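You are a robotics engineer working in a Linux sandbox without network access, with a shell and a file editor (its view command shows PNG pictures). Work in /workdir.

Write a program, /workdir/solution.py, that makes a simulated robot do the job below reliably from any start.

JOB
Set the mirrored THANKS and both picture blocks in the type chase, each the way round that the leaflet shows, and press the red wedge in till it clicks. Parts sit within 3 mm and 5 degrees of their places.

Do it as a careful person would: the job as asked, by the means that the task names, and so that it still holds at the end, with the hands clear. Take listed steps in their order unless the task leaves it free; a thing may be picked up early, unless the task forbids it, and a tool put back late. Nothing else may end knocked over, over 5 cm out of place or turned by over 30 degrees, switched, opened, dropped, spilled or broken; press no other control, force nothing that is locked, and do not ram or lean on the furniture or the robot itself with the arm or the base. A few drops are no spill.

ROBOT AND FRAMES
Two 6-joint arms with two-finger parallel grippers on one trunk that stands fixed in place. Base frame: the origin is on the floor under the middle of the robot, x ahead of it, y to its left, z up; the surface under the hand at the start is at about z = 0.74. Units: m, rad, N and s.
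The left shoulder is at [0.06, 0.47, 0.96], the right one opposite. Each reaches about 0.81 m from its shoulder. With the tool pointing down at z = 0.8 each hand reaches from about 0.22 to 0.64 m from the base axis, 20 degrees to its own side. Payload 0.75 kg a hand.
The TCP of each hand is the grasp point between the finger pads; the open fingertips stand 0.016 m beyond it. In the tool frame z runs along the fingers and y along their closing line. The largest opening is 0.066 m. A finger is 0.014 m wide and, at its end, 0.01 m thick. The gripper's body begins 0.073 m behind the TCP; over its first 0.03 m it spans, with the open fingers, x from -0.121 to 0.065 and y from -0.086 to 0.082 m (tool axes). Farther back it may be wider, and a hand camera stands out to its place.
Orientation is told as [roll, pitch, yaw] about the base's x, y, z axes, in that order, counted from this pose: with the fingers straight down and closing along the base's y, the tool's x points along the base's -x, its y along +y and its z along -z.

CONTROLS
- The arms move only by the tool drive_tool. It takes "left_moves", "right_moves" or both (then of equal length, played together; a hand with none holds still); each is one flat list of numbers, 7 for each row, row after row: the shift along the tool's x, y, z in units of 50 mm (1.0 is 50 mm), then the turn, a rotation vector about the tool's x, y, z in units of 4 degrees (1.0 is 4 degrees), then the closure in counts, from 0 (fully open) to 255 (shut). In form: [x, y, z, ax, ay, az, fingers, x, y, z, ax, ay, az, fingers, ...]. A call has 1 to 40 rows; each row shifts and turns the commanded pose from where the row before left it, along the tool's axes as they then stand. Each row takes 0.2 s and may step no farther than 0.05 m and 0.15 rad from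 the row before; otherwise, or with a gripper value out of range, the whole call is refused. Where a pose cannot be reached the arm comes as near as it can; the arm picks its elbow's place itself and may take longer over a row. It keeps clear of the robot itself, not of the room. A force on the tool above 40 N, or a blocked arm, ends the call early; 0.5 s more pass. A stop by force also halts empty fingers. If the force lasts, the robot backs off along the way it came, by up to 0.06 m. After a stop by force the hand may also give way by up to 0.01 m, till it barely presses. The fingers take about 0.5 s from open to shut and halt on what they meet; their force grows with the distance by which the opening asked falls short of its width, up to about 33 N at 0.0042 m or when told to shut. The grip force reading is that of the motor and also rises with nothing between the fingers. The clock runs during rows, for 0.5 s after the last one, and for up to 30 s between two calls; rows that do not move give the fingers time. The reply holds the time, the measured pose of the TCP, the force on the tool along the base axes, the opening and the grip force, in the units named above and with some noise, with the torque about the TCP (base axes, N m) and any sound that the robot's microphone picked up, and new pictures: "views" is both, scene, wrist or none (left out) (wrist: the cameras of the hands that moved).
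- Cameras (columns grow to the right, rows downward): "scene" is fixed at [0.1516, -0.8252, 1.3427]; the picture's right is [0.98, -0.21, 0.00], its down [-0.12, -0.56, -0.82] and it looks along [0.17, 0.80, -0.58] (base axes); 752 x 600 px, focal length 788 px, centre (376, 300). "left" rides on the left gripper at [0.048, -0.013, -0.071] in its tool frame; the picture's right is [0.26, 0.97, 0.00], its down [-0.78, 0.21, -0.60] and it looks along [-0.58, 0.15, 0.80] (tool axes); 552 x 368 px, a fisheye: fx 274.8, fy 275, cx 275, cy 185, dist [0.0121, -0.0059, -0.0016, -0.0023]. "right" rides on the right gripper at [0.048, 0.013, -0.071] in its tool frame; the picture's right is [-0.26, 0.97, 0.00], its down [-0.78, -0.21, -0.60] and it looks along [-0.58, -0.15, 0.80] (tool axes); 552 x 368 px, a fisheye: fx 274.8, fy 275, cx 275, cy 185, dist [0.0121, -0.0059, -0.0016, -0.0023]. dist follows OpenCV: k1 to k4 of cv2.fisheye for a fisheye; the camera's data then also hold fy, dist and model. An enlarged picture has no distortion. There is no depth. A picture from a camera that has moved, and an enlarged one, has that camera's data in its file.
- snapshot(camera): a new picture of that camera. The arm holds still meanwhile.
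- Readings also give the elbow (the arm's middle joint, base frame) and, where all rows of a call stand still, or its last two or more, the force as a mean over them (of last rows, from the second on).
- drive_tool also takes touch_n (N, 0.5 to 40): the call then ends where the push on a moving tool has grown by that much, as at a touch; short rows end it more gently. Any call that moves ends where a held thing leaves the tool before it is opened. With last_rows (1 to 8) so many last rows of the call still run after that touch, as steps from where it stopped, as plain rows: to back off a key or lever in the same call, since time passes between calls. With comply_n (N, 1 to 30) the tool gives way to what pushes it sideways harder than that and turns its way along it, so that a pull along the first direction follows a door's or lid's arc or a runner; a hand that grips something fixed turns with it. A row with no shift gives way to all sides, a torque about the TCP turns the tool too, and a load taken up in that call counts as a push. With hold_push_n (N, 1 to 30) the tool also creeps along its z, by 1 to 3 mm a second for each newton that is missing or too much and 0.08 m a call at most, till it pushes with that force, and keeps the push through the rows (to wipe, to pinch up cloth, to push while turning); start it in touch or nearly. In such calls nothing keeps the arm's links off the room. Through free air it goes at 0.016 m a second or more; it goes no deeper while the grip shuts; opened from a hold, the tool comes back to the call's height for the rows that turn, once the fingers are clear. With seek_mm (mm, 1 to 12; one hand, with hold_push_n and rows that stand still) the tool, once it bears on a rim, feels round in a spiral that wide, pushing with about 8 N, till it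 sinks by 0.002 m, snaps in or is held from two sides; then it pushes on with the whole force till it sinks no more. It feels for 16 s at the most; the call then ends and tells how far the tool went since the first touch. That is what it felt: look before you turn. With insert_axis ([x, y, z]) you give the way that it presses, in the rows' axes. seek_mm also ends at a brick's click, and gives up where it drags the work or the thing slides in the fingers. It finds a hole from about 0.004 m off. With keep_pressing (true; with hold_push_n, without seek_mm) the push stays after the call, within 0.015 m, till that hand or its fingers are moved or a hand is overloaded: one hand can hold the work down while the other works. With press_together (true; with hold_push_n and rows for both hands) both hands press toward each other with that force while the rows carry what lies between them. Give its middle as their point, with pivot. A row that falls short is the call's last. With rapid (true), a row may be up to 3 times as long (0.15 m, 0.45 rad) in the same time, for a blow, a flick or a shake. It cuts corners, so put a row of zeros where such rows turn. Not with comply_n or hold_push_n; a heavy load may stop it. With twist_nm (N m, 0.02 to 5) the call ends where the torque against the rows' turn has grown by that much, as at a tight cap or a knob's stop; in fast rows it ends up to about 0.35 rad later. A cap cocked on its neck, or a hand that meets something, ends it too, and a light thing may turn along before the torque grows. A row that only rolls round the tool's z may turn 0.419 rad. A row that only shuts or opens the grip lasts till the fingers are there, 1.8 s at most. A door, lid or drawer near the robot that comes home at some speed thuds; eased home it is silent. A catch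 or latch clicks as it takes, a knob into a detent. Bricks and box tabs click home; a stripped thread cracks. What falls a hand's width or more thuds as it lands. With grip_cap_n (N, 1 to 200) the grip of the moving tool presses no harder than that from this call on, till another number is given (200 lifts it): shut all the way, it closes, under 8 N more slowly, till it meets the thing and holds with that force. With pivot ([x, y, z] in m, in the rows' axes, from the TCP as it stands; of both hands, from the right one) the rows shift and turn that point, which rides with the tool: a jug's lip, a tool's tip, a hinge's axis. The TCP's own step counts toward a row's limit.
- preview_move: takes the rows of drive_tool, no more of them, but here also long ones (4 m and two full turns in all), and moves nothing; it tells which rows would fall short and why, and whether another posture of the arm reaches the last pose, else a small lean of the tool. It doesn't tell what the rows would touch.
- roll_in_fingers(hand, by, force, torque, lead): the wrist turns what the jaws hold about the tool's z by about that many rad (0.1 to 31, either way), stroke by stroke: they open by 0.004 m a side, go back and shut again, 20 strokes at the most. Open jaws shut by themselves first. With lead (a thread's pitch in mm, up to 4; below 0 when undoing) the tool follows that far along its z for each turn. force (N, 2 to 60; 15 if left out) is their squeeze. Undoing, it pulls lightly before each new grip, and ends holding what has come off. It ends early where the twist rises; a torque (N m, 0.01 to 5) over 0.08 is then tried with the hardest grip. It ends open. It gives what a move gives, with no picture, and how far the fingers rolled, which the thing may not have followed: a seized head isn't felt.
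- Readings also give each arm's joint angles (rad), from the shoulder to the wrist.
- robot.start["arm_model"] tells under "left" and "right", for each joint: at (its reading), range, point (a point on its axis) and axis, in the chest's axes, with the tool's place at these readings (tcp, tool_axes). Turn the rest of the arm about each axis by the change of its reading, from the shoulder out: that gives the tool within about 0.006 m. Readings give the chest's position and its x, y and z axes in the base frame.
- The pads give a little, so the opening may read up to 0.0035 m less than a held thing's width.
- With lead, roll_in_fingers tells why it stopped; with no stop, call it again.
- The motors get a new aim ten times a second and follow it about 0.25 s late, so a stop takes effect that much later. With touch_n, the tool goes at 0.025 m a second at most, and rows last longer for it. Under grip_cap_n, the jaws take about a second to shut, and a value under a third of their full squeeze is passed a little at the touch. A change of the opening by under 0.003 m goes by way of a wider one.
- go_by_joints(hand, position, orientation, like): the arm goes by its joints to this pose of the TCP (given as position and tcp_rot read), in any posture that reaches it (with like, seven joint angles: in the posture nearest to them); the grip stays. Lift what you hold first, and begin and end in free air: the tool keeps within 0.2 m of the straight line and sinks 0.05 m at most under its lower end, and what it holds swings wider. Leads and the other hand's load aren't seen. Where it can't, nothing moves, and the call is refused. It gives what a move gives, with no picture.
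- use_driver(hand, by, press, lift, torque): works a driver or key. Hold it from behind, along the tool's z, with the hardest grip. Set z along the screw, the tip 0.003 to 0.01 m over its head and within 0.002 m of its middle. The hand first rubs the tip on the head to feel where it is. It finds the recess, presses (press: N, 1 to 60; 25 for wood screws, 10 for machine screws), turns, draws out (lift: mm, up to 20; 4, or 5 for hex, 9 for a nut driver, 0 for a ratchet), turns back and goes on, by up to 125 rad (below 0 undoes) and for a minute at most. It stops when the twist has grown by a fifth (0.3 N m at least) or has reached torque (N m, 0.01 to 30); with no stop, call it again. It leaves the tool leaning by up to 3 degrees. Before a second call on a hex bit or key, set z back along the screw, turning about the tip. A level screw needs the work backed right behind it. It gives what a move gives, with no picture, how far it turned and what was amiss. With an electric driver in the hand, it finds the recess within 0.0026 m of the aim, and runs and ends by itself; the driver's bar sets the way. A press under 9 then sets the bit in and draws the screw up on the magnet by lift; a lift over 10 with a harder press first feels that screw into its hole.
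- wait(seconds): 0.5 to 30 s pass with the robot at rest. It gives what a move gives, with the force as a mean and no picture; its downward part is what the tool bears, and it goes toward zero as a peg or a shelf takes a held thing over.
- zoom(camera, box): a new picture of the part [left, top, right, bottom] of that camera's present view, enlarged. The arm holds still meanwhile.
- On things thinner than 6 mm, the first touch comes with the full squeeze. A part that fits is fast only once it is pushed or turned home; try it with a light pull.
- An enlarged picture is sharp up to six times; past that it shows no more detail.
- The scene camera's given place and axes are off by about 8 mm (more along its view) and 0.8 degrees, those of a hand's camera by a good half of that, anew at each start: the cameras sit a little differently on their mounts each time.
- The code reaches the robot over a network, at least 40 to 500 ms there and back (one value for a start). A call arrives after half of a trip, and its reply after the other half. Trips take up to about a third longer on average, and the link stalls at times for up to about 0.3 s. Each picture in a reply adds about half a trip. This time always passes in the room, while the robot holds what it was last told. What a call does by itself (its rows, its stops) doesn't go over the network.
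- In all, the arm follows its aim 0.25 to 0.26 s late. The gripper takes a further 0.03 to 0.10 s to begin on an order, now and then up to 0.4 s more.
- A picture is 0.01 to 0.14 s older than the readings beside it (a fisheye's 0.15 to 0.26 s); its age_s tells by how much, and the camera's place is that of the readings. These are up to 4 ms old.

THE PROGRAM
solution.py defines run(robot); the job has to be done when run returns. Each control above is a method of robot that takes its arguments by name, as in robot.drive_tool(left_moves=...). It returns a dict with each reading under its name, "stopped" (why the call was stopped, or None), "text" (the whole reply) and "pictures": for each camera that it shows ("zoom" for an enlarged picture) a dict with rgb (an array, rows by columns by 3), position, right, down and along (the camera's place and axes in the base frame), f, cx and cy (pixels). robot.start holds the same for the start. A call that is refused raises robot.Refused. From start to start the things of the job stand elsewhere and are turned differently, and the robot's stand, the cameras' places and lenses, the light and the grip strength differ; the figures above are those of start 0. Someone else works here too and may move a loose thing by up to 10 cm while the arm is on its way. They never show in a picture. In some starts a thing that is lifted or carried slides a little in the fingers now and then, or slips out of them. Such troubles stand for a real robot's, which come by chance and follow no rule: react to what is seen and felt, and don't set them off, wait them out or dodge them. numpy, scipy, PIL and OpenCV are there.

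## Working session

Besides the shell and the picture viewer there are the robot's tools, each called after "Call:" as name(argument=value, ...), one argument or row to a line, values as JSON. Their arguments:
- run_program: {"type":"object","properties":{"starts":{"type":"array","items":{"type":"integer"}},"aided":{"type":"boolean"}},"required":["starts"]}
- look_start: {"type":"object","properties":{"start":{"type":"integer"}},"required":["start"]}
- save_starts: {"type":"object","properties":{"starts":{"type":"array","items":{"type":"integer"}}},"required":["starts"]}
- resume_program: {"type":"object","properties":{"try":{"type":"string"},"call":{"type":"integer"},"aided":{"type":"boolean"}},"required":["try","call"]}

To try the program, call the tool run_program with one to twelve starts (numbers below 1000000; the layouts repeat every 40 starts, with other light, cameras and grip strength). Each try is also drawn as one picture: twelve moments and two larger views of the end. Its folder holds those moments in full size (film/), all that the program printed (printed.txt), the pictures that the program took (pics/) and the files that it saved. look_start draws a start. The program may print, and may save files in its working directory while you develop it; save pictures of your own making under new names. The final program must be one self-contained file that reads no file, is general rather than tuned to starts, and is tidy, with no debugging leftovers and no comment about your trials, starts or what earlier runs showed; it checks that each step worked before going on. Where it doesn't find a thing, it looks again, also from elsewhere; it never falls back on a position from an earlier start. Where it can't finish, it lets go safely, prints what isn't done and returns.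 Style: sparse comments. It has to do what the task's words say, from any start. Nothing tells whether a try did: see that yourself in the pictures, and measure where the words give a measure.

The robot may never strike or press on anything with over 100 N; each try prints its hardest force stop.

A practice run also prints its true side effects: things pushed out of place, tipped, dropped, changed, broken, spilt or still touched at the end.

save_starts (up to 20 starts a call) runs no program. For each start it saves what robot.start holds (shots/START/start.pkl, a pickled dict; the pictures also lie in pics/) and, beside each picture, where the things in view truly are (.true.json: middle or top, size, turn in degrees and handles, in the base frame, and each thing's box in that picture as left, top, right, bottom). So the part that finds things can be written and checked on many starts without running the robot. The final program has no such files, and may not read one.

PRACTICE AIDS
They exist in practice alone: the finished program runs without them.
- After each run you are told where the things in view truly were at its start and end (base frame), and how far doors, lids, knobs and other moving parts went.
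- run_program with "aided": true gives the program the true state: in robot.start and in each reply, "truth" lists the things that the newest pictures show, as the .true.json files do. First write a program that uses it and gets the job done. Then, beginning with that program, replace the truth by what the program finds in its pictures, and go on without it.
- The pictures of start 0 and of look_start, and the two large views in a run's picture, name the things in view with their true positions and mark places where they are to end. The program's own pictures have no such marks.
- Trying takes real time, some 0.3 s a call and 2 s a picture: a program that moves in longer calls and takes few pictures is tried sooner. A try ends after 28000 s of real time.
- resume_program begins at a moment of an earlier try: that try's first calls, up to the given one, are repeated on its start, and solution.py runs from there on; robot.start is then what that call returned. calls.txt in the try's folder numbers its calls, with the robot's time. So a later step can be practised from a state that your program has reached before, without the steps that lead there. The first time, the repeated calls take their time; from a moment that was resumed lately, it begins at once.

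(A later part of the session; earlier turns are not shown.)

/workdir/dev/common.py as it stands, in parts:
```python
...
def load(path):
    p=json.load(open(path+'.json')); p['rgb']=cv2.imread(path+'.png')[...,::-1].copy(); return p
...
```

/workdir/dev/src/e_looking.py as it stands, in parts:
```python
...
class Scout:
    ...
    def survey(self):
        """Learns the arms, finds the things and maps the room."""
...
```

```bash
cd /workdir; python - <<'E'
import numpy as np,pickle
s=pickle.load(open('runs/037_start70/survey.pkl','rb'))['start']
w=np.array(s['arm_model']['left']['point'][5])*1000-[60,470,0]
print('wrist distance now',np.linalg.norm(w),'after 15 up',np.linalg.norm(w+[0,0,15]),'max',np.hypot(59.55,300)+300)
E
grep -n "" runs/037_start74/log.txt | sed -n '/MOVE N 6.6/,/MOVE A/p' | cut -c1-200 | head -70; echo; grep -n "" runs/037_start78/log.txt | sed -n '/MOVE fern/,$p' | cut -c1-170 | grep -v "down\|press" | head -120
```

```text
wrist distance now 600.7763144465667 after 15 up 608.5656743524071 max 605.8532368636958
62:[179] MOVE N 6.6 l q1 t-45 skew-18 ->555,195 from [732. 233.] cpu 142
63:[181]   identify [732. 233.] [('N', 0.32, -89)] 1.2 4.7 0.3 0.0 -0.0 0.0
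64:[186]   opening 21.0 -0.0 -1.7 -1.9 0.0 -0.0 0.0
65:[189]   fit N 0.45 112 moved -0.3 -11.1 -2.4 -24.8 0.0 0.1
66:[193] TROUBLE something is in the way of the N
67:[196]   fit N 0.54 149 moved -0.2 -1.5 -2.6 -10.9 0.1 0.0
68:[201] MOVE N 5.2 l q3 t39 ->485,195 from [526. 218.] cpu 167
69:[204]   identify [520. 228.] [('N', 0.49, 30, 'tipped')] 0.0 2.2 14.2 -90.0 0.0 0.0
70:[208]   opening 20.6 0.0 0.5 1.3 -0.0 0.0 0.0
71:[212]   fit N 0.78 139 moved 0.3 -2.4 3.6 1.5 0.0 0.1
72:[220] MOVE N 0.0 l q2 t10 from [486. 193.] cpu 171
73:[222]   identify [486. 193.] [('N', 0.62, -179)] -0.9 1.0 1.3 -0.0 0.0 -0.0
74:[228]   opening 28.8 1.5 -0.0 -1.2 -0.0 0.0 0.0
75:[232]   fit N 0.76 153 moved -1.6 -0.1 0.7 0.0 0.4 0.0
76:[232]   fit chase 0.82 0.73 322 n1 moved -0.4 -2.2 -2.1 -0.1 -0.0 -0.0
77:[235]   fit N 0.77 149 moved -0.0 -0.0 0.5 0.0 0.3 -0.0
78:[235]   fit chase 0.74 0.68 216 n1 moved -0.3 -0.1 -0.4 -0.5 0.1 -0.0
79:[235]     from -0.5 0.3 16.6 0.5 0.0 0.1 [0.5 0.5 1.7] bias [ 7.12 -0.  ]
80:[236]     down 0.2 0.7 14.7 0.3 -0.1 -0.0 [-3.8  3.7  1. ]
81:[237]     down 0.1 0.2 12.1 0.2 -0.1 -0.0 [-4.4  3.1  1. ]
82:[238]     down 0.1 0.5 8.3 0.1 -0.1 -0.0 [-4.7  3.3  0.9]
83:[239]     down -0.4 0.3 4.0 -0.1 0.0 -0.0 [-0.8  2.   0.7]
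84:[240]     down 1.1 0.1 1.8 0.0 0.0 -0.1 [0.7 0.4 1.2]
85:[241]     down 0.9 -0.3 0.2 -0.0 0.1 -0.1 [-1.  -0.3  4. ]
86:[242]     down 0.9 -0.1 0.2 -0.0 0.0 -0.2 [-1.5  0.   5.3]
87:[243]     down 1.0 0.2 0.2 0.1 -0.0 -0.2 [-1.3  1.3  6. ]
88:[251]   fit chase 0.72 0.65 322 n1 moved 0.0 0.1 0.6 0.4 -0.1 -0.0
89:[251]   fit N 0.69 145 moved 0.4 0.4 -0.1 -0.1 0.0 0.1
90:[251]   RESULT N [ 0.89  0.41  0.59 -0.1   0.03  0.13] ok
91:[251] MOVE A 0.0 l q2 t0 from [334.  -1.] cpu 176

120:[240] MOVE fern 0.0 l q2 t10 from [474. 270.] cpu 152
121:[242]   identify [474. 270.] [('fern', 0.54, -64)] -2.2 -1.1 2.3 -0.0 -0.0 0.0
122:[247]   opening 30.6 0.1 -0.0 -0.1 -0.0 0.0 0.0
123:[251]   fit fern 0.81 245 moved 0.1 0.1 -0.0 0.0 -0.6 0.3
124:[251]   fit chase 0.87 0.81 128 n1 moved -0.7 1.3 0.6 -0.1 -0.3 0.0
125:[255]   fit fern 0.81 246 moved -0.0 0.0 0.0 0.0 0.0 0.1
126:[255]   fit chase 0.87 0.82 112 n1 moved 0.2 -0.2 0.1 -0.1 -0.1 0.0
127:[255]     from -0.3 1.7 16.0 0.5 0.3 0.1 [ 1.1 -1.2  1.2] bias [ 0. -0.]
135:[266]   fit chase 0.80 0.70 172 n1 moved -0.4 0.5 -0.0 -0.0 -0.1 -0.0
136:[266]   fit fern 0.76 252 moved 0.0 0.4 0.3 -0.1 0.1 0.0
137:[266]   RESULT fern [ 0.05  0.44  1.03 -0.12  0.1   0.03] ok
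138:[266] MOVE daisy 0.2 r q0 t18 from [ 352. -161.] cpu 158
139:[269]   identify [ 352. -161.] [('daisy', 0.73, 34)] -0.6 -0.7 1.3 0.1 -0.0 0.0
140:[273]   opening 30.7 0.9 0.0 1.7 0.0 -0.0 0.0
141:[277]   fit daisy 0.84 181 moved -0.5 0.0 0.2 0.0 0.5 0.1
142:[277]   fit chase 0.81 0.65 156 n5 moved 0.6 1.1 -0.3 0.5 0.4 -0.1
143:[280]   fit daisy 0.86 170 moved 0.1 -0.0 -0.0 0.0 -0.3 0.1
144:[280]   fit chase 0.84 0.78 122 n1 moved 1.3 -0.2 0.1 -0.1 0.0 0.1
145:[280]     from -0.5 -0.2 16.5 0.1 -0.2 0.2 [0.7 1.2 1.7] bias [0. 0.]
154:[292]   fit chase 0.69 0.58 121 n1 moved -0.5 -0.3 0.5 -0.5 -0.2 -0.2
155:[292]   fit daisy 0.82 181 moved -0.0 0.1 0.2 -0.0 -0.0 0.1
156:[292]   RESULT daisy [-0.05  0.07  0.94 -0.04 -0.01  0.11] ok
157:[294]   fit chase 0.71 0.62 317 n1 moved 0.3 0.3 -1.5 0.0 0.6 0.2
158:[294]   fit S 0.67 90 moved -1.7 -0.4 -0.2 0.1 -0.0 0.1
159:[294]   RESULT S [-1.14 -0.36  0.5   0.09 -0.01  0.11] ok
160:[294]   fit K 0.67 127 moved -0.8 -0.3 -0.1 0.1 -0.0 0.0
161:[294]   RESULT K [-0.77 -0.26  0.63  0.09 -0.    0.03] ok
162:[294]   fit N 0.65 122 moved -2.5 -0.0 -0.1 0.0 0.0 0.2
163:[294]   RESULT N [-0.59 -0.03  0.61  0.02  0.01  0.21] ok
164:[294]   fit A 0.68 92 moved -0.8 -0.4 -0.1 0.1 -0.0 0.1
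165:[294]   RESULT A [-0.43 -0.36  0.59  0.12 -0.01  0.1 ] ok
166:[294]   fit H 0.76 89 moved -0.3 0.0 0.0 -0.0 -0.0 0.0
167:[294]   RESULT H [-0.25  0.04  0.72 -0.   -0.01  0.04] ok
168:[294]   fit T 0.76 97 moved 0.0 0.2 0.0 -0.0 0.0 -0.1
169:[294]   RESULT T [-0.24  0.16  0.73 -0.02  0.02 -0.11] ok
170:[294]   fit fern 0.76 289 moved -0.5 0.3 0.5 0.2 0.1 -0.1
171:[294]   RESULT fern [-0.48  0.27  1.22  0.17  0.05 -0.06] ok
172:[294]   fit daisy 0.68 103 moved -0.9 -0.1 -0.1 0.1 -0.0 0.3
173:[294]   RESULT daisy [-0.89 -0.13  0.58  0.07 -0.01  0.35] ok
174:[296]   fit chase 0.72 0.44 268 n5 moved 0.0 -0.7 1.0 0.3 -0.4 -0.1
175:[296]   fit S 0.52 84 moved -0.4 -0.2 0.2 0.0 -0.0 -0.1
176:[296]   RESULT S [-1.55 -0.2   0.89  0.04 -0.03 -0.07] ok
177:[296]   fit K 0.56 86 moved 0.9 -0.1 0.1 0.0 0.0 -0.0
178:[296]   RESULT K [ 0.18 -0.12  0.79  0.01  0.01 -0.02] ok
179:[296]   fit N 0.60 79 moved -0.5 0.1 0.1 -0.0 -0.0 0.1
180:[296]   RESULT N [-1.08  0.12  0.79 -0.03 -0.04  0.05] ok
181:[296]   fit A 0.68 102 moved 0.5 -0.1 0.1 -0.0 0.0 -0.1
182:[296]   RESULT A [ 0.11 -0.06  0.8  -0.02  0.01 -0.08] ok
183:[296]   fit H 0.70 102 moved 0.2 0.2 0.0 -0.1 -0.0 0.2
184:[296]   RESULT H [-0.04  0.15  0.71 -0.11 -0.    0.18] ok
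185:[296]   fit T 0.80 127 moved -0.0 0.3 -0.2 -0.1 0.1 -0.0
186:[296]   RESULT T [-0.26  0.27  0.54 -0.14  0.06 -0.01] ok
187:[296]   fit fern 0.66 230 moved -0.8 0.3 0.2 -0.0 -0.0 0.3
188:[296]   RESULT fern [-0.75  0.28  0.93 -0.04 -0.    0.28] ok
189:[296]   fit daisy 0.73 174 moved -0.6 -0.0 0.2 -0.0 0.1 0.2
190:[296]   RESULT daisy [-0.56 -0.04  0.93 -0.02  0.06  0.2 ] ok
191:[296] MOVE wedge 0.0 r q0 t10 from [ 433. -122.] cpu 198
192:[298]   identify [ 433. -122.] [('wedge', 0.74, -108)] 1.5 0.1 0.7 0.0 0.0 0.0
193:[302]   opening 28.7 -1.1 0.0 0.3 0.0 0.0 0.0
194:[307]   fit wedge 0.82 172 moved 0.5 -0.0 1.3 -0.0 -1.3 0.1
195:[307]   fit chase 0.79 0.40 108 n5 moved -0.2 0.6 -0.6 -0.5 -0.2 0.1
196:[310]   fit wedge 0.79 172 moved 0.1 -0.1 -0.1 -0.0 -0.2 0.1
197:[310]   fit chase 0.78 0.59 92 n1 moved 0.4 0.2 -0.2 -0.0 -0.0 0.0
198:[310]     from 1.2 -0.6 25.9 0.0 -0.4 -0.1 [-0.6 -1.5  1.6] bias [0. 0.]
207:[319]    REPLY None {'heard': 'snap'}
213:[327]   fit chase 0.79 0.63 90 n1 moved 0.0 -0.2 0.0 0.1 0.1 -0.0
214:[327]   fit wedge 0.75 132 moved 0.6 -0.2 0.1 0.1 0.0 -0.2
215:[327]   RESULT wedge [ 0.61 -0.19  0.77  0.06  0.   -0.22] ok
216:[329]   fit chase 0.73 0.65 267 n1 moved -0.3 0.2 -0.1 -0.0 0.4 -0.0
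217:[329]   fit S 0.67 65 moved 0.8 -0.4 -0.2 0.1 0.0 0.1
218:[329]   RESULT S [-0.79 -0.36  0.46  0.1   0.01  0.06] ok
219:[329]   fit K 0.62 119 moved -0.1 -0.3 -0.1 0.1 -0.0 -0.1
220:[329]   RESULT K [ 0.08 -0.33  0.64  0.11 -0.04 -0.14] ok
221:[329]   fit N 0.59 100 moved 1.0 -0.0 -0.0 0.0 -0.0 0.0
222:[329]   RESULT N [-0.12 -0.03  0.67  0.01 -0.02  0.02] ok
223:[329]   fit A 0.59 94 moved -0.4 -0.4 -0.1 0.1 0.0 0.2
224:[329]   RESULT A [-0.33 -0.4   0.58  0.13  0.02  0.16] ok
225:[329]   fit H 0.74 104 moved 0.1 0.1 0.0 -0.0 -0.0 -0.1
226:[329]   RESULT H [ 0.03  0.05  0.73 -0.   -0.   -0.11] ok
227:[329]   fit T 0.80 95 moved 0.5 -0.2 -0.1 0.1 -0.0 0.0
228:[329]   RESULT T [ 0.26 -0.17  0.65  0.06 -0.01  0.04] ok
229:[329]   fit fern 0.67 218 moved -0.1 0.1 0.3 0.1 0.0 -0.1
230:[329]   RESULT fern [-0.75  0.28  0.93 -0.04 -0.    0.28] BAD
231:[329]   fit daisy 0.64 113 moved -0.8 -0.2 -0.2 0.1 0.0 0.2
232:[329]   RESULT daisy [-0.83 -0.22  0.5   0.1   0.    0.2 ] ok
233:[329]   fit wedge 0.67 89 moved 0.4 -0.1 -0.0 0.1 0.0 -0.1
234:[329]   RESULT wedge [ 0.43 -0.1   0.65  0.05  0.01 -0.12] ok
235:[331]   fit chase 0.59 0.42 284 n5 moved -0.1 -1.9 -0.1 -0.1 -0.5 -0.2
236:[331]   fit S 0.50 106 moved -0.4 -0.4 0.1 0.1 -0.0 -0.1
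237:[331]   RESULT S [-1.18 -0.39  0.79  0.09 -0.04 -0.11] ok
238:[331]   fit K 0.58 87 moved 0.4 -0.2 0.1 0.0 0.0 -0.0
239:[331]   RESULT K [ 0.51 -0.23  0.8   0.01  0.04 -0.03] ok
240:[331]   fit N 0.57 77 moved -0.4 0.0 0.2 0.0 -0.0 0.1
241:[331]   RESULT N [-0.56  0.01  0.86  0.02 -0.02  0.05] ok
242:[331]   fit A 0.70 104 moved 1.0 0.0 -0.0 -0.0 0.0 -0.0
243:[331]   RESULT A [ 0.69  0.05  0.66 -0.02  0.01 -0.  ] ok
244:[331]   fit H 0.68 99 moved -0.1 0.0 0.2 -0.1 0.0 -0.0
245:[331]   RESULT H [-0.06  0.03  0.86 -0.09  0.02 -0.04] ok
246:[331]   fit T 0.76 81 moved 0.0 0.2 0.0 -0.1 -0.0 -0.1
247:[331]   RESULT T [ 0.3   0.19  0.71 -0.14 -0.   -0.09] ok
248:[331]   fit fern 0.67 209 moved -0.3 0.2 0.2 0.0 -0.0 0.3
249:[331]   RESULT fern [-0.75  0.28  0.93 -0.04 -0.    0.28] BAD
250:[331]   fit daisy 0.70 182 moved 0.1 -0.0 0.1 -0.0 0.0 0.2
251:[331]   RESULT daisy [ 0.14 -0.05  0.77 -0.    0.02  0.24] ok
252:[331]   fit wedge 0.71 132 moved 1.3 0.1 0.2 -0.1 0.1 0.1
253:[331]   RESULT wedge [ 1.33  0.12  0.91 -0.11  0.05  0.05] ok
254:[331] TROUBLE not in place: fern
255:[338]   identify [410.  64.] [('fern', 0.47, -134), ('fern', 0.03, -154), ('fern', 0.02, 149)] 0.9 1.7 6.6 1.8 0.8 -0.0
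256:[338]   identify [410.  62.] [('fern', 0.55, -134)] -0.2 0.6 6.4 2.1 1.0 0.0
257:[338]   identify [410.  62.] [('fern', 0.56, -134)] 1.3 0.1 8.7 -0.2 -0.1 0.0
258:[338]   identify [410.  62.] [('fern', 0.64, -134)] -0.4 0.3 8.0 1.3 0.4 0.0
259:[338]   identify [420.  38.] [('fern', 0.06, -148)] -7.5 -2.4 8.8 -8.9 4.9 -0.0
260:[338]   identify [420.  38.] [('fern', 0.04, -152)] -7.6 0.5 8.1 -4.2 -3.0 0.0
261:[338]   identify [424.  25.] [('fern', 0.03, 147)] 4.9 0.8 11.9 0.5 -10.4 -0.0
262:[338]   identify [424.  25.] [('fern', 0.0, 148)] 3.6 -6.2 10.1 1.6 -9.6 0.0
263:[338]   identify [410.  64.] [('fern', 0.46, -134), ('fern', 0.02, -61)] 2.3 1.4 8.7 -0.2 -0.1 0.0
264:[338]   identify [409.  61.] [('fern', 0.55, -134)] -1.5 0.5 6.4 2.1 1.0 -0.0
265:[338]   identify [409.  61.] [('fern', 0.56, -134)] 0.0 -0.0 8.7 -0.2 -0.1 0.0
266:[338]   identify [409.  61.] [('fern', 0.61, -134)] -1.7 0.2 8.0 1.3 0.4 -0.0
267:[338]   identify [430. 108.] [('fern', 0.03, -61)] 0.4 -0.8 8.6 -5.0 -1.1 -0.0
```

```bash
cd /workdir; cat dev/src/f_planning.py; cat dev/ed.py dev/c14.py dev/build.sh
```

```text
# ---------------------------------------------------------------- planning

ORDER = [*LETTERS, 'fern', 'daisy', 'wedge']
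HOVER, ALLOWANCE = 36.0, 11.0
TILTS = np.array([-55, -45, -35, -25, -12, 0, 10, 18, 26, 33, 39, 44]) * DEG
SKEWS = np.r_[0, np.outer((18, 22, 27, 33, 42), (-1, 1)).ravel()] * DEG
RELAY_COST = 1.2
# Places (x, y, width) at which the chase can be gripped.
BARS = ((-20, -49.7, 16.5), (-10, 0, 20.8), (-10, 50.8, 14.4), (45, 50.8, 14.4))

Grasp = namedtuple('Grasp', 'arm pose width quarter tilt')
Move = namedtuple('Move', 'cost name grasp twist to')


def pinch(x, y, z, quarter, tilt):
    """The tool's pose in a thing's frame, with the fingertips' lower corners at this point."""
    return shift(x, y, z + 5 * abs(np.sin(tilt))) @ turn(z=quarter * 90 * DEG) @ DOWN @ turn(y=tilt) @ shift(z=-TIP)


def seat(name):
    """Where a part belongs in the chase."""
    x0, x1, y0, y1 = POCKETS.get(name, POCKETS['row'])
    if name in POCKETS:
        x = (x0 + x1) / 2
    elif name == 'wedge':
        x = x1 - SIZES[name][0] / 2 - 0.5
    else:
        x = x0 + sum(SIZES[letter][0] for letter in LETTERS[:LETTERS.index(name)]) + SIZES[name][0] / 2
    return shift(x, (y0 + y1) / 2, FLOOR_Z)


def ways_round(name):
    """The turns that leave a part looking the same."""
    return np.array([0, np.pi] if name in ('N', 'wedge') else [0])


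def opening_for(grasp, twist):
    """How wide the fingers must be to pass a thing that they are to twist into the grasp."""
    closing = grasp.pose[:3, 1]
    square = min(abs(closing @ twist[:3, :3] @ closing), 1)
    return min((grasp.width + 20 * np.sqrt(1 - square ** 2)) / square + ALLOWANCE, 66)


def finger_points(opening):
    ends = np.array([finger_corners(side, opening) for side in (1, -1)]).reshape(2, 2, 4, 3)
    rings = np.concatenate([ends[:, 0] + (ends[:, 1] - ends[:, 0]) * s / 75 for s in (0, 6, 12, 18, 26, 36)])
    return np.concatenate([rings, (rings[:, :2] + rings[:, 2:]) / 2], axis=1).reshape(-1, 3)


class Planner(Scout):
    """Chooses hands and grasps, and where to set a part down when no one grasp will do."""

    def __init__(self, robot):
        super().__init__(robot)
        self.setbacks, self.mishaps, self.stopovers, self.pulls = defaultdict(Counter), Counter(), [], 0

    def grasps(self, name):
        """The wedge is held off its middle, so that the fingers pass the last letter."""
        xs, z = ((3.0, 0, 6.5, 0), 13.0) if name == 'wedge' else ((0,) * 4, 11.5)
        return [Grasp(arm, pinch(xs[quarter] * (abs(tilt) < 0.65), 0, z, quarter, tilt), width, quarter, tilt)
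                for quarter, width in enumerate(SIZES[name][1::-1] * 2) if width < 55
                for arm in self.arms for tilt in TILTS]

    def grasps_all_round(self, name):
        """Grasps for turning a part over: along each of its axes, from any side, and of no use at its seat."""
        low, high = SHAPES[name].bounds
        axes = turn(np.array([0, 0, 0, 0, 90, -90]) * DEG, 0, np.array([0, 90, 180, 270, 0, 0]) * DEG)
        widths = abs(axes[:, :3, 1]) @ (high - low - (0, 0, 1))
        tilts = np.add.outer((0, 90, 180, 270), (0, 20, 37, 53, 70)).ravel() * DEG
        axes = shift(*(low + high) / 2) @ axes
        return [Grasp(arm, axes[k] @ turn(y=tilt) @ shift(z=1 - TIP), widths[k], 5 + 2 * k, tilt)
                for k in np.flatnonzero(widths < 55) for arm in self.arms for tilt in tilts]

    def strain(self, grasps, poses):
        """How awkward each grasp is with the thing at each pose, for the joints and for the room."""
        costs = np.full((len(grasps), len(poses)), np.inf)
        for row, grasp in zip(costs, grasps):
            heights = poses[:, 2] @ grasp.pose
            tips = heights @ (0, 0, TIP, 1) - 5 * abs(heights[:, 0])
            fit = np.flatnonzero((heights[:, 2] < -0.5) & (abs(heights[:, 1]) < 0.6) & (tips > TABLE_Z + 1))
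            if len(fit):
                tools = shift(z=[[0], [HOVER]]) @ poses[fit] @ grasp.pose
                margin = grasp.arm.margin(grasp.arm.joints_for(tools)).min(0)
                fit, tools, margin = fit[margin > 0.05], tools[:, margin > 0.05], margin[margin > 0.05]
                clearance = self.room.clearance(tools).min(0)
                cost = 0.6 * np.maximum(1.25 - margin / 0.2, 0) ** 2 + np.maximum(1 - clearance / 18, 0) ** 2
                cost += 0.4 * (np.arcsin(heights[fit, 0]) / 0.6 - 0.15) ** 2
                row[fit] = np.where(clearance > -10, cost + 3 * self.room.barred(tools[1]), np.inf)
        return costs

    def pick_costs(self, name, grasps, twists):
        """What it costs to take a thing by each grasp, if the closing fingers have to twist it so."""
        poses, others = self.things[name] @ twists, self.others(name)
        costs = self.strain(grasps, poses)
        for row, grasp in zip(costs, grasps):
            for k in np.flatnonzero(row < np.inf):
                tool = poses[k] @ grasp.pose
                points = apply(tool, finger_points(opening_for(grasp, twists[k])))
                hand = distance_to(others, apply(tool, HAND_BALLS[:, :3])) - HAND_BALLS[:, 3]
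                room = min(distance_to(others, points).min(), hand.min())
                row[k] += 2 * max(1 - room / 4, 0) ** 2 + 0.4 * self.setbacks[name][grasp.arm, grasp.quarter] ** 2
                if points[:, 2].min() < TABLE_Z + 0.5 or name == 'chase' and room < 0:
                    row[k] = np.inf
        return costs

    def seat_costs(self, name, grasps, chases):
        costs = self.strain(grasps, chases @ seat(name))
        unfit = np.array([grasp.quarter % 2 == 1 or grasp.tilt < -15 * DEG for grasp in grasps])
        for row, grasp in zip(costs, grasps):
            row += (grasp.tilt > 35 * DEG) + 0.3 * self.mishaps[name, grasp.arm, grasp.quarter, grasp.tilt]
        if name not in POCKETS:
            overhang = np.array([grasp.tilt * (grasp.quarter - 1) for grasp in grasps])
            costs += (2 if name == 'wedge' else 0.5) * np.maximum(overhang - 0.2, 0)[:, None]
        return np.where(unfit[:, None], np.inf, 1.5 * costs)

    def free_places(self, name, avoid, turns):
        """Poses on the table with room round them for a part and the fingers, and what each costs."""
        cells = CELLS[::7, ::7].reshape(-1, 3)
        room = np.minimum(distance_to(avoid, cells + (0, 0, 8)), look_up(self.room.inland, cells))
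        room = np.minimum(room, distance_to(self.others(name), cells + (0, 0, 8)))
        room -= norm(SIZES[name][:2]) / 2
        keep = (room > 10) & (abs(cells[:, 1]) < 330) & (cells[:, 0] < 600)
        frames = flat(cells[keep, :1], cells[keep, 1:2], np.arange(12) * 30 * DEG).reshape(-1, 1, 4, 4)
        poses = (frames @ stances(name, turns)).reshape(-1, 4, 4)
        crowding = np.maximum(1 - room[keep] / 30, 0) + abs(cells[keep, 1]) / 2000
        crowding += sum(norm(cells[keep, :2] - place, axis=1) < 40 for part, place in self.stopovers if part == name)
        return poses, np.repeat(crowding, 12 * len(turns)) + 1 - poses[:, 2, 2]

    def plan(self, name, avoid=None):
        """The first move of the best way to a part's seat; with a place to avoid, a move out of that."""
        pose = self.things[name]
        upright = pose[2, 2] > 0.93
        grasps = self.grasps(name) + ([] if upright else self.grasps_all_round(name))
        twists = inv(pose) @ np.array([*spun(name, squared(name, pose), SKEWS), *[pose] * (not upright)])
        twisting = np.tile([15 * norm(offset(twist)[3:]) ** 2 for twist in twists], (len(grasps), 1))
        # Fingers that close nearly along a diagonal jam on its corners instead of turning the part.
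        diagonals = np.arctan([[np.prod(SIZES[name][:2]) / grasp.width ** 2] for grasp in grasps])
        twisting[:, :len(SKEWS)] += np.maximum(abs(SKEWS) - diagonals + 14 * DEG, 0) / DEG
        twists = (twists @ turn(z=ways_round(name))[:, None]).reshape(-1, 4, 4)
        picks = self.pick_costs(name, grasps, twists) + np.tile(twisting, len(ways_round(name)))
        twists, picks = twists[picks.argmin(1)], picks.min(1)
        seats = self.seat_costs(name, grasps, (avoid or self.things)['chase'][None])[:, 0]
        best = (picks + seats).argmin()
        move = Move(np.inf if avoid else picks[best] + seats[best], name, grasps[best], twists[best], None)
        extra = RELAY_COST * (2 if name == 'wedge' else 1)
        places, crowding = self.free_places(name, avoid or {}, FACES[:1] if upright else FACES)
        if len(places) and move.cost > extra + seats.min():
            costs, onward = self.strain(grasps, places), seats
            for _ in range(3):
                rest = (costs + onward[:, None]).min(0) + crowding + extra
                onward = np.minimum(seats, (costs + rest).min(1))
            totals = picks[:, None] + costs + rest + norm((places - pose)[:, :2, 3], axis=1) / 2000
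            best, place = np.unravel_index(totals.argmin(), totals.shape)
            if totals.min() < move.cost:
                move = Move(totals.min(), name, grasps[best], twists[best], places[place])
        return move

    def plan_pull(self, names, home):
        """A move that brings the chase's empty seats within easy reach, and the parts in its way; or None."""
        chase = self.things['chase']
        steps = grid(np.arange(-132, 45, 11.0), np.arange(-132, 133, 11.0), 0).reshape(-1, 3)
        steps = steps[np.argsort(norm(steps, axis=1))]
        chases = shift(*steps.T) @ chase

        def trouble(poses):
            return sum(np.minimum(self.seat_costs(name, self.grasps(name), poses).min(0), 30) for name in names)

        staying = trouble(chases[:1])[0]
        if staying < 0.3 * len(names) + 1 or self.pulls == 4:
            return None, []
        grasps = [Grasp(arm, pinch(x, y, FLOOR_Z + 3, quarter, tilt), width, quarter, tilt) for x, y, width in BARS
                  for arm in self.arms for quarter in (0, 2) for tilt in TILTS]
        pulls = self.pick_costs('chase', grasps, UPRIGHT[None]) + self.strain(grasps, chases) / 3
        pulls += abs(np.cross([chase[:3, :3] @ apply(grasp.pose, (0, 0, TIP)) for grasp in grasps],
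                              steps[:, None])[..., 2].T) / 3000
        astray = norm((chases - home)[:, :2, 3], axis=1)
        totals = trouble(chases) + pulls.min(0) / 2 + 1 + astray / 100 + 4 * (astray > 45)
        totals[look_up(self.room.inland, footprint('chase', chases)).min(-1) < 4] = np.inf
        swept = shift(*(steps.T[..., None] * (0.33, 0.66, 1))) @ chase
        blocking = {name: gap('chase', swept, {name: self.things[name]}).min(-1) < 4
                    for name in names if name in self.things}
        totals += RELAY_COST * sum(blocking.values())
        best = totals.argmin()
        if best == 0 or totals[best] > staying:
            return None, []
        move = Move(totals[best], 'chase', grasps[pulls[:, best].argmin()], UPRIGHT, chases[best])
        return move, [name for name, blocks in blocking.items() if blocks[best]]
def sub(f,a,b):
    f='/workdir/dev/src/'+[n for n in sorted(__import__('os').listdir('/workdir/dev/src')) if n.startswith(f)][0] if len(f)==1 else f
    s=open(f).read(); assert s.count(a)==1,(f,a[:80],s.count(a)); open(f,'w').write(s.replace(a,b))
exec(open('/workdir/dev/sv.py').read())
ims=[]
for a in sys.argv[1:]:
    run,pat=a.split(':')
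    for g in sorted(glob.glob('runs/'+run+'/d/'+pat+'*')):
        o=opened_view(g); v=o['v']; sc=o['scene'] or {}
        it={}
        if 'fit' in o: it[o['name']]=o['fit'][0]; t='%.2f'%o['fit'][1]
        elif o['found']: it[o['found'][0][1]]=o['found'][0][2]; t='%.2f'%o['found'][0][0]
        else: t='none'
        im=draw(v,it,sc); k=400/max(im.shape[:2]); im=cv2.resize(im,None,fx=k,fy=k,interpolation=cv2.INTER_AREA); c=np.zeros((400,400,3),np.uint8); c[:im.shape[0],:im.shape[1]]=im
        cv2.putText(c,run[4:]+' '+g.split('/')[-1][:-4]+' '+o['hand'][0]+' '+t,(4,16),0,.5,(255,255,0),1,cv2.LINE_AA); ims.append(c)
n=3 if len(ims)>4 else 2
ims+=[0*ims[0]]*(-len(ims)%n)
cv2.imwrite('v/m.png',np.vstack([np.hstack(ims[k:k+n]) for k in range(0,len(ims),n)])[...,::-1])
#!/bin/bash
# usage: build.sh [extra files appended]
cd /workdir; cat dev/src/*.py "$@" > solution.py; python -m py_compile solution.py && wc -l solution.py
```

```bash
cd /workdir; sed -n '268,$p' runs/037_start78/log.txt | cut -c1-170 | grep -v "down\|press" | head -60; python dev/c14.py 037_start74:0181 037_start74:0189 037_start74:0196 037_start78:0329_fit_fern 037_start78:0331_fit_fern 037_start78:0296_fit_fern
```

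```text
[338] MOVE fern 0.0 l q2 t10 from [410.  62.] cpu 268
[340]   identify [410.  62.] [('fern', 0.59, -134)] -1.8 -0.7 7.6 -1.1 -0.0 -0.0
[345]   opening 31.1 0.6 -0.0 0.2 -0.0 0.0 0.0
[345]     from -1.2 0.5 2.7 -3.1 -1.0 0.2 [-5.6  5.2  2.5] bias [0. 0.]
[352]   fit chase 0.88 0.83 141 n1 moved -1.4 0.9 1.3 0.3 -0.1 0.3
[352]   fit fern 0.74 254 moved 0.5 0.4 0.2 -0.1 0.1 0.0
[352]   RESULT fern [ 0.45  0.44  0.95 -0.11  0.07  0.05] ok
[354]   fit chase 0.78 0.68 272 n1 moved -0.6 0.7 0.1 -0.5 0.1 0.1
[354]   fit S 0.63 33 moved -0.1 -0.2 -0.1 0.0 -0.0 -0.1
[354]   RESULT S [-1.18 -0.39  0.79  0.09 -0.04 -0.11] unseen
[354]   fit K 0.63 84 moved -0.3 -0.1 0.0 0.0 -0.1 -0.0
[354]   RESULT K [ 0.21 -0.07  0.73  0.03 -0.06 -0.04] ok
[354]   fit N 0.69 92 moved 0.5 -0.3 -0.3 0.1 -0.0 0.0
[354]   RESULT N [-0.08 -0.31  0.43  0.11 -0.    0.02] ok
[354]   fit A 0.70 76 moved -0.5 -0.2 -0.1 0.1 -0.0 0.1
[354]   RESULT A [ 0.16 -0.16  0.6   0.06 -0.02  0.07] ok
[354]   fit H 0.70 73 moved 0.2 -0.1 -0.2 0.0 -0.0 0.0
[354]   RESULT H [ 0.13 -0.1   0.51  0.03 -0.02  0.  ] ok
[354]   fit T 0.79 74 moved -0.4 0.0 0.0 0.0 -0.0 -0.0
[354]   RESULT T [-0.14  0.    0.74  0.01 -0.02 -0.02] ok
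[354]   fit fern 0.81 236 moved 0.5 0.3 0.4 0.1 -0.0 -0.1
[354]   RESULT fern [ 0.49  0.28  1.1   0.11 -0.05 -0.09] ok
[354]   fit daisy 0.67 188 moved -0.4 0.2 0.5 -0.0 -0.0 -0.2
[354]   RESULT daisy [-0.35  0.16  1.22 -0.03 -0.02 -0.21] ok
[354]   fit wedge 0.79 105 moved 0.5 -0.4 -0.4 0.1 -0.0 -0.2
[354]   RESULT wedge [ 0.47 -0.38  0.26  0.06 -0.01 -0.24] ok
[356]   fit chase 0.74 0.46 176 n1 moved -0.9 -1.3 -0.6 0.4 0.0 -0.2
[356]   fit S 0.52 113 moved -0.1 -0.3 -0.1 0.1 -0.0 0.0
[356]   RESULT S [-1.27 -0.29  0.65  0.09 -0.05  0.04] ok
[356]   fit K 0.51 107 moved -0.9 -0.0 0.3 -0.0 -0.0 -0.1
[356]   RESULT K [-0.69 -0.02  1.02 -0.05 -0.03 -0.08] ok
[356]   fit N 0.57 79 moved 0.6 -0.0 0.0 -0.0 0.0 -0.1
[356]   RESULT N [ 0.48 -0.04  0.74 -0.02  0.01 -0.08] ok
[356]   fit A 0.72 89 moved 0.3 0.1 -0.0 -0.1 -0.0 -0.1
[356]   RESULT A [ 0.46  0.11  0.68 -0.07 -0.01 -0.07] ok
[356]   fit H 0.72 101 moved 0.2 0.1 0.0 -0.1 -0.0 0.1
[356]   RESULT H [ 0.31  0.11  0.72 -0.09 -0.01  0.13] ok
[356]   fit T 0.78 97 moved 0.3 0.2 -0.1 -0.1 -0.0 0.2
[356]   RESULT T [ 0.12  0.22  0.64 -0.14 -0.    0.15] ok
[356]   fit fern 0.74 135 moved 0.8 0.1 0.3 -0.0 0.0 0.2
[356]   RESULT fern [ 0.49  0.28  1.1   0.11 -0.05 -0.09] BAD
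[356]   fit daisy 0.82 171 moved -0.2 0.0 0.4 -0.0 0.1 0.2
[356]   RESULT daisy [-0.17  0.03  1.07 -0.01  0.1   0.15] ok
[356]   fit wedge 0.72 134 moved 1.1 0.2 0.1 -0.1 0.0 0.1
[356]   RESULT wedge [ 1.07  0.18  0.83 -0.12  0.04  0.09] ok
[358]   fit chase 0.73 0.56 275 n1 moved 1.8 1.0 0.6 -0.2 0.3 0.3
[358]   fit S 0.77 110 moved 0.4 -0.2 -0.1 0.1 0.0 0.0
[358]   RESULT S [-0.84 -0.2   0.64  0.07  0.    0.04] ok
[358]   fit fern 0.81 264 moved -0.2 0.4 0.6 0.0 0.0 -0.0
[358]   RESULT fern [-0.18  0.42  1.27  0.02  0.02 -0.01] ok
[360]   fit chase 0.92 0.87 189 n1 moved -1.2 -0.1 -0.3 0.1 -0.4 -0.3
[360]   fit fern 0.87 228 moved 0.7 0.5 0.5 -0.0 0.1 -0.0
[360]   RESULT fern [ 0.73  0.46  1.19 -0.03  0.1  -0.02] ok
[362] END cpu 314
```

View /workdir/v/m.png

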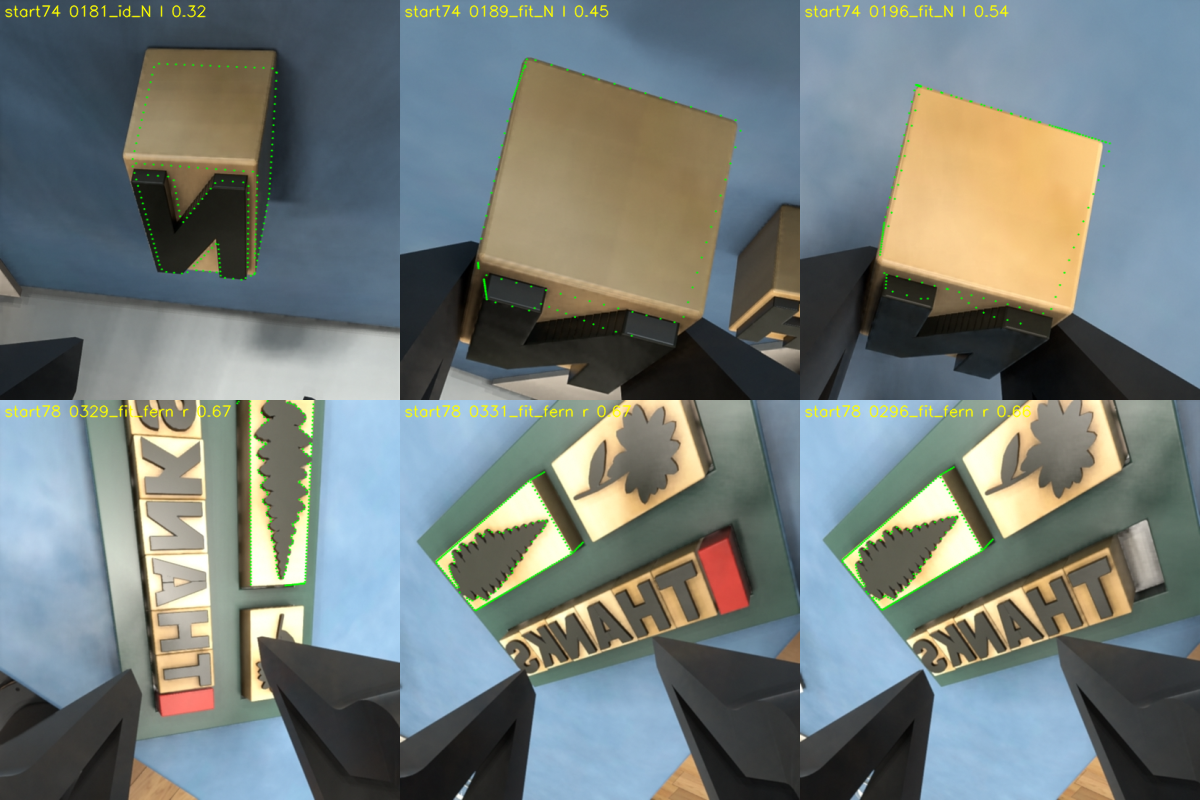

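```bash
cd /workdir; cat dev/src/b_vision.py; cat dev/sv.py
```

```text
# ---------------------------------------------------------------- seeing

def features(rgb):
    """Warmth, redness and a little brightness: what tells the materials apart in sun and shade."""
    r, g, b = np.moveaxis(np.asarray(rgb, np.float32), -1, 0)
    total = r + g + b + 90
    return np.stack([(r - b) / total, 0.6 * (r + b - 2 * g) / total, 0.13 * np.log(total)], -1)


def render(scene, eye, rays):
    """Distance and colour along rays into a scene, which maps the names of shapes to poses."""
    depth, colours = np.full(len(rays), np.inf), np.tile(np.array(TABLE, float), (len(rays), 1))
    for name, pose in scene.items():
        near, seen = SHAPES[name].cast(apply(inv(pose), eye), rays @ pose[:3, :3], pose[2, :3])
        hit = near < depth
        depth[hit], colours[hit] = near[hit], seen[hit]
    return depth, colours


def correlation(image, pattern):
    """Normalised correlation of an image with a pattern at every place, channel by channel."""
    pattern = pattern - pattern.mean((0, 1))
    rows, columns = pattern.shape[:2]
    mean, square = (cv2.blur(values, (columns, rows), anchor=(0, 0))[:1 - rows, :1 - columns]
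                    for values in (image, image * image))
    spread = ((square - mean * mean).sum(-1, keepdims=True) + 2e-4) * rows * columns
    own = (pattern ** 2).sum() + 1e-9
    return fftconvolve(image, pattern[::-1, ::-1], 'valid', axes=(0, 1)) / np.sqrt(spread * own)


ALL_YAWS = np.arange(36) * 10 * DEG
LOOSE, LEVEL, FREE = (12, 12, 25, 0.08, 0.08, 0.1), (4, 4, 3, 0.008, 0.008, 0.1), (6, 6, 6, 0.2, 0.2, 0.2)
Fit = namedtuple('Fit', 'pose score count worst')
Find = namedtuple('Find', 'quality name pose stance')


class View:
    """An enlarged picture, with the pose of its camera and the arm and joint angles that it was taken with."""

    def __init__(self, picture, camera, arm=None, q=None):
        self.rgb, self.focal = picture['rgb'], picture['f']
        self.centre = np.array([picture['cx'], picture['cy']]) - 0.35
        self.camera, self.arm, self.q = camera, arm, q

    @property
    @lru_cache(maxsize=4)
    def features(self):
        return features(cv2.GaussianBlur(self.rgb.astype(np.float32), (0, 0), 0.9))

    @property
    def eye(self):
        return self.camera[:3, 3]

    @property
    def scale(self):
        return self.focal / (self.eye[2] - TABLE_Z)

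    @property
    def middle(self):
        return self.on_plane([np.divide(self.rgb.shape[1::-1], 2)], 0)[0, :2]

    def pixels(self, points):
        local = apply(inv(self.camera), points)
        return self.focal * local[..., :2] / np.maximum(local[..., 2:], 1e-6) + self.centre

    def rays(self, pixels):
        local = np.c_[(pixels - self.centre) / self.focal, np.ones(len(pixels))]
        return unit(local) @ self.camera[:3, :3].T

    def inside(self, pixels):
        return ((pixels > 1) & (pixels < np.subtract(self.rgb.shape[1::-1], 2))).all(-1)

    def sample(self, pixels):
        where = [pixels[..., 1], pixels[..., 0]]
        return np.stack([map_coordinates(self.features[..., k], where, order=1, mode='nearest')
                         for k in range(3)], -1)

    def on_plane(self, pixels, height):
        rays = self.rays(np.asarray(pixels))
        return self.eye + rays * ((TABLE_Z + height - self.eye[2]) / np.minimum(rays[:, 2:], -0.01))

    def warp(self, image, corner, step, shape):
        """An image of this view, laid out on a plane: rows along the corner's x, columns along its y."""
        lens = np.array([[self.focal, 0, self.centre[0]], [0, self.focal, self.centre[1]], [0, 0, 1]])
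        plane = lens @ (inv(self.camera) @ corner)[:3, [1, 0, 3]] * (step, step, 1)
        return cv2.warpPerspective(image, plane, tuple(shape[::-1]), flags=cv2.INTER_LINEAR | cv2.WARP_INVERSE_MAP)

    def blue(self):
        """The pixels that show the table top, less small patches such as those printed on a leaflet."""
        coldest = self.features[..., 0] <= np.percentile(self.features[..., 0], 10)
        usual = np.median(self.features[coldest], axis=0)
        warmth, redness, light = np.moveaxis(self.features - usual, -1, 0)
        mask = (warmth < max(0.045, -usual[0] / 2)) & (abs(redness) < 0.03) & (light > -0.09) & (usual[0] < -0.02)
        _, labels, stats, _ = cv2.connectedComponentsWithStats(cv2.erode(mask.astype(np.uint8), None))
        large = stats[labels, cv2.CC_STAT_AREA] > (50 * self.scale) ** 2
        return cv2.dilate(((labels > 0) & large).astype(np.uint8), None)

    def warm(self):
        """The pixels at or near wood or red."""
        warmth = self.features[..., 0] - np.clip(np.median(self.features[..., 0]), -0.02, 0.02)
        return cv2.dilate((warmth > 0.085).astype(np.uint8), None, iterations=int(3 * self.scale))

    def silhouettes(self, things, margin):
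        mask = np.zeros(self.rgb.shape[:2], np.uint8)
        for name, pose in things.items():
            corners = SHAPES[name].corners
            pixels = self.pixels(apply(pose, corners + margin * np.sign(corners - corners.mean(0))))
            if abs(pixels).max() < 5000:
                cv2.fillConvexPoly(mask, cv2.convexHull(pixels.astype(np.int32)), 1)
        return mask

    def search(self, name, stance, centre, radius, yaws, scene):
        """Matches a shape's expected look near a place, and gives (score, pose) for each yaw, best first."""
        corners = apply(stance, SHAPES[name].corners)
        step = 2.5 if name == 'chase' else 0.8
        half, reach = (abs(corners[:, :2]).max(0) / step).astype(int) + 4, int(radius / step)
        top, found = corners[:, 2].max() - 1, []
        cells = grid(*(np.arange(-n, n + 1) * step for n in half), top)
        image = cv2.GaussianBlur(self.features, (0, 0), 0.3 * step * self.focal / norm(self.eye - (*centre, TABLE_Z)))
        image -= np.median(image[::8, ::8], (0, 1))
        for frame in flat(*centre, yaws):
            seen = self.warp(image, frame @ shift(*-(half + reach) * step, top), step, 2 * (half + reach) + 1)
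            rays = unit(apply(frame, cells.reshape(-1, 3)) - self.eye)
            wanted = features(render({**scene, name: frame @ stance}, self.eye, rays)[1])
            wanted = gaussian_filter(wanted.reshape(cells.shape), (0.9, 0.9, 0))
            scores = np.maximum(correlation(seen, wanted).sum(-1), 0)
            if name in GLYPHS and stance[2, 2] > 0.95:
                # The glyph counts in any colours, since glare can turn it white.
                scores = np.sqrt(scores * norm(correlation(seen[5:-5, 5:-5], wanted[5:-5, 5:-5, :1]), axis=-1))
            best = np.array(np.unravel_index(scores.argmax(), scores.shape))
            found.append((scores.max(), frame @ shift(*(best - reach) * step) @ stance))
        return sorted(found, key=lambda one: -one[0])

    def identify(self, guesses, centre, radius, yaws=ALL_YAWS, scene=None):
        """The likeliest of these (name, stance) near a place, best first."""
        scene, matches, found = scene or {}, [], []
        around = self.sample(self.pixels(grid(*(c + np.linspace(-radius, radius, 15) for c in centre), TABLE_Z + 12)))
        for name, stance in guesses:
            if name != 'wedge' or around[..., 1].max() > 0.06:
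                matches += [(score, name, pose, stance)
                            for score, pose in self.search(name, stance, centre, radius, yaws, scene)[:6]]
        for score, name, pose, stance in sorted(matches, key=lambda match: -match[0]):
            if len(found) < 6 and score > 0.4 and not any(
                    one.stance is stance and one.name == name and norm(offset(inv(pose) @ one.pose)[3:]) < 0.4
                    for one in found):
                level = abs(stance[2, :3]).max() > 0.998 and apply(stance, SHAPES[name].corners)[:, 2].min() < 4
                if name == 'chase':
                    fit = self.fit(name, pose, LOOSE, scene, 6)
                elif level:
                    fit = self.match(name, pose, (np.reshape(LEVEL, (2, 3)) @ abs(stance[:3, :3])).ravel(), scene, 2)
                else:
                    rough = self.fit(name, pose, FREE, scene, max(3, SIZES[name][0] / 13))
                    fit = self.match(name, rough.pose, FREE, scene, 2)
                found.append(Find(score * fit.score, name, fit.pose, stance))
        return sorted(found, key=lambda one: -one.quality)

    def recognise(self, name, pose, radius, yaws, scene):
        """Looks for a part near a pose, and turned by these angles from it."""
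        centre, yaw = middle_of(name, pose)[:2], yaw_of(pose)
        stance = inv(flat(*centre, yaw)) @ pose
        return self.identify([(name, stance)], centre, radius, yaw + np.array(yaws) * DEG, scene)

    def likeness(self, name, pose, scene):
        """How well the colours follow a glyph, or the wedge's outline; None if that is hidden or washed out."""
        x, y, z = np.multiply(SIZES[name], (0.5, 0.5, 1))
        if name == 'wedge':
            points = np.mgrid[-x - 6:x + 7:2, -y - 4:y + 5:2, 3:z + 5:3].reshape(3, -1).T
        else:
            points = grid(np.arange(1 - x, x - 1, 0.7), np.arange(1 - y, y - 1, 0.7), z).reshape(-1, 3)
        points = apply(pose, points)
        rays, pixels = unit(points - self.eye), self.pixels(points)
        own, colours = render({name: pose}, self.eye, rays)
        shows = render({**scene, name: pose}, self.eye, rays)[0] >= own
        if name == 'wedge':
            keep, marked = self.inside(pixels), shows & (own < np.inf)
        else:
            keep, marked = self.inside(pixels) & shows & (rays @ pose[:3, 2] < -0.3), colours[:, 0] <= METAL[0]
        seen = np.c_[self.sample(pixels), np.ones(len(pixels))]
        unwashed = keep & (seen[:, 2] < features(GLARE)[2])
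        if np.sum(unwashed & marked) < 100:
            return None
        return max((np.std(seen[mask] @ np.linalg.lstsq(seen[mask], marked[mask], rcond=None)[0]) / np.std(marked[mask])
                    for mask in (keep, unwashed) if np.sum(mask & ~marked) >= 100), default=None)

    def outline(self, name, pose, scene):
        """The shape's edge points that should show, their normals in the picture and the step in colour."""
        shape, scene = SHAPES[name], {**scene, name: pose}
        local, points = shape.points, apply(pose, shape.points)
        pixels = self.pixels(points)
        along = unit(self.pixels(points + 0.1 * shape.tangents @ pose[:3, :3].T) - pixels)
        distance = norm(points - self.eye, axis=1)
        keep = self.inside(pixels) & (render(scene, self.eye, unit(points - self.eye))[0] > distance - 0.4)
        local, pixels, normals = local[keep], pixels[keep], along[keep] @ [[0, 1], [-1, 0]]
        scale = self.focal / np.median(distance)
        far = max(0.6 * scale, 2.0)
        probes = pixels + np.array([-far, -0.15 * scale, 0.15 * scale, far])[:, None, None] * normals
        seen = features(render(scene, self.eye, self.rays(probes.reshape(-1, 2)))[1]).reshape(4, -1, 3)
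        steps = seen[2] - seen[1]
        size = norm(steps, axis=1)
        clean = np.maximum(norm(seen[0] - seen[1], axis=1), norm(seen[3] - seen[2], axis=1)) < 0.6 * size
        keep = clean & (size > 0.055)
        return local[keep], normals[keep], steps[keep], scale

    def profiles(self, pixels, normals, steps, reach):
        """How much of the expected step shows at each half pixel across the edges."""
        places = np.arange(-np.ceil(reach) - 1.5, np.ceil(reach) + 1.6, 0.5)
        seen = self.sample(pixels[:, None] + places[:, None] * normals[:, None])
        level = np.einsum('ijk,ik->ij', seen, steps) / (steps ** 2).sum(1, keepdims=True)
        return places[3:-3], level[:, 6:] - level[:, :-6]

    def fit(self, name, guess, slack, scene=None, reach=3.0, anchor=None):
        """Fits a shape to the picture's edges; slack is the doubt about the anchor, in its own axes."""
        pose, scene = guess, scene or {}
        anchor = guess if anchor is None else anchor
        ranges = [r for r in (reach, reach / 2, reach / 4) if r > 0.7] + [0.7, 0.5]
        for stage, span in enumerate(ranges):
            local, normals, steps, scale = self.outline(name, pose, scene)
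            if len(local) < 12:
                return Fit(guess, 0.0, 0, 0.0)
            span = max(span * scale, 2.0)
            pixels = self.pixels(apply(pose, local))
            places, strength = self.profiles(pixels, normals, steps, span)
            rows, expected = np.arange(len(local)), np.zeros(len(local))
            if stage == 0:
                slides = list(itertools.product(np.linspace(-span, span, 31), repeat=2))
                moves = np.clip(slides @ normals.T, -span, span)
                votes = np.clip(strength, 0, 0.5)[rows, np.rint((moves - places[0]) * 2).astype(int)].sum(1)
                expected = moves[votes.argmax()]
            near = np.exp(-((places - expected[:, None]) / (span * (0.5 if stage == 0 else 1.2))) ** 2)
            best = np.clip((strength * near).argmax(1), 1, len(places) - 2)
            before, peak, after = (strength[rows, best + k] for k in (-1, 0, 1))
            found = places[best] + np.clip(0.25 * (after - before) / np.maximum(2 * peak - before - after, 1e-3), -1, 1)
            edges = pixels + found[:, None] * normals
            trust = np.clip(peak / 0.4 - 0.2, 0, 1) / (0.6 * scale) ** 2
            # Blur moves every edge toward its dark side; by how much is fitted along with the pose.
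            bloom = np.clip(5 * (self.sample(edges + 2 * normals) - self.sample(edges - 2 * normals))[:, 2], -1, 1)
            miss = expected - found
            for _ in range(4):
                weights = trust / (1 + (miss / max(0.2 * span, 0.5)) ** 2) ** 2
                now = self.pixels(apply(pose, local))
                slopes = np.array([((self.pixels(apply(pose @ nudge(step), local)) - now) * normals).sum(1) / 1e-4
                                   for step in np.eye(6) * 1e-4] + [bloom])
                miss = ((now - edges) * normals).sum(1)
                prior = 1 / np.square([*slack, 1.0])
                step = -np.linalg.solve(slopes * weights @ slopes.T + np.diag(prior),
                                        slopes @ (weights * miss) + prior * np.r_[offset(inv(anchor) @ pose), 0])
                pose, miss = pose @ nudge(step[:6]), miss + step @ slopes
        good = np.clip(peak / 0.25, 0, 1) * np.exp(-(miss / max(0.3 * scale, 1.0)) ** 2)
        # A fit that has slid along its long edges still scores well, but not on the edges across them.
        across = (normals @ np.array([np.cos(ALL_YAWS), np.sin(ALL_YAWS)])) ** 6
        return Fit(pose, good.mean(), len(local), ((good @ across + 1) / (across.sum(0) + 2)).min())

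    def match(self, name, guess, slack, scene, reach=3.0):
        """Fits a part, and scores it mainly by its likeness where that can be told."""
        fit = self.fit(name, guess, slack, scene, reach)
        likeness = self.likeness(name, fit.pose, scene)
        if likeness is None:
            return fit
        return fit._replace(score=max((1 + fit.score) / 2 - (2 if name == 'wedge' else 1) * (1 - likeness), 0))
exec(open('/workdir/dev/lib.py').read())
from lay import layout
class R: pass
def restore(folder,cls=None,carve=True):
    o=pickle.load(open(folder+'/survey.pkl','rb')); r=R(); r.start={**o['start'],'pictures':o['lens']}; j=(cls or Scout)(r); A={a.hand:a for a in j.arms}
    for a in j.arms: a.mount,a.errors=o['arms'][a.hand]; a.q=a.joints_for(shift(260,-470*a.side,1070)@DOWN); a.parked=True
    j.things=o['things']; j.found=o['found']
    j.views=[View(p,A[h].camera_at(q),A[h],q) for h,q,p in o['views']]
    if carve: j.room.carve(j.views,j.things)
    s=int(folder.split('start')[1].strip('/')); T=layout(s%40)
    return j,{key(n):truepose(t) for n,t in T.items() if key(n) in SHAPES}
def opened_view(f):
    o=pickle.load(open(f,'rb')); h,q,cam,p=o['view']; p['rgb']=cv2.imdecode(p['rgb'],1); o['v']=View(p,cam,None,q); o['hand']=h; return o
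def revived(f,folder=None):
    o=pickle.load(open(f,'rb')); j=Job.__new__(Job); j.__dict__.update(o['job']); j.setbacks=defaultdict(Counter); j.mishaps=Counter(); j.views=[None]; j.__dict__.setdefault('pulls',0); j.__dict__.setdefault('stopovers',[]); j.room=Room(); j.room.set(o['room'][0].astype(float),o['room'][1]); j.arms=[]
    for d in o['arms']:
        a=Arm.__new__(Arm); a.__dict__.update(d); a.lens['rgb']=np.zeros(a.lens['rgb'],np.uint8); j.arms.append(a)
    return j
def show(p): return ' '.join('%.1f'%v for v in offset(p)*[1,1,1,57.3,57.3,57.3])
```

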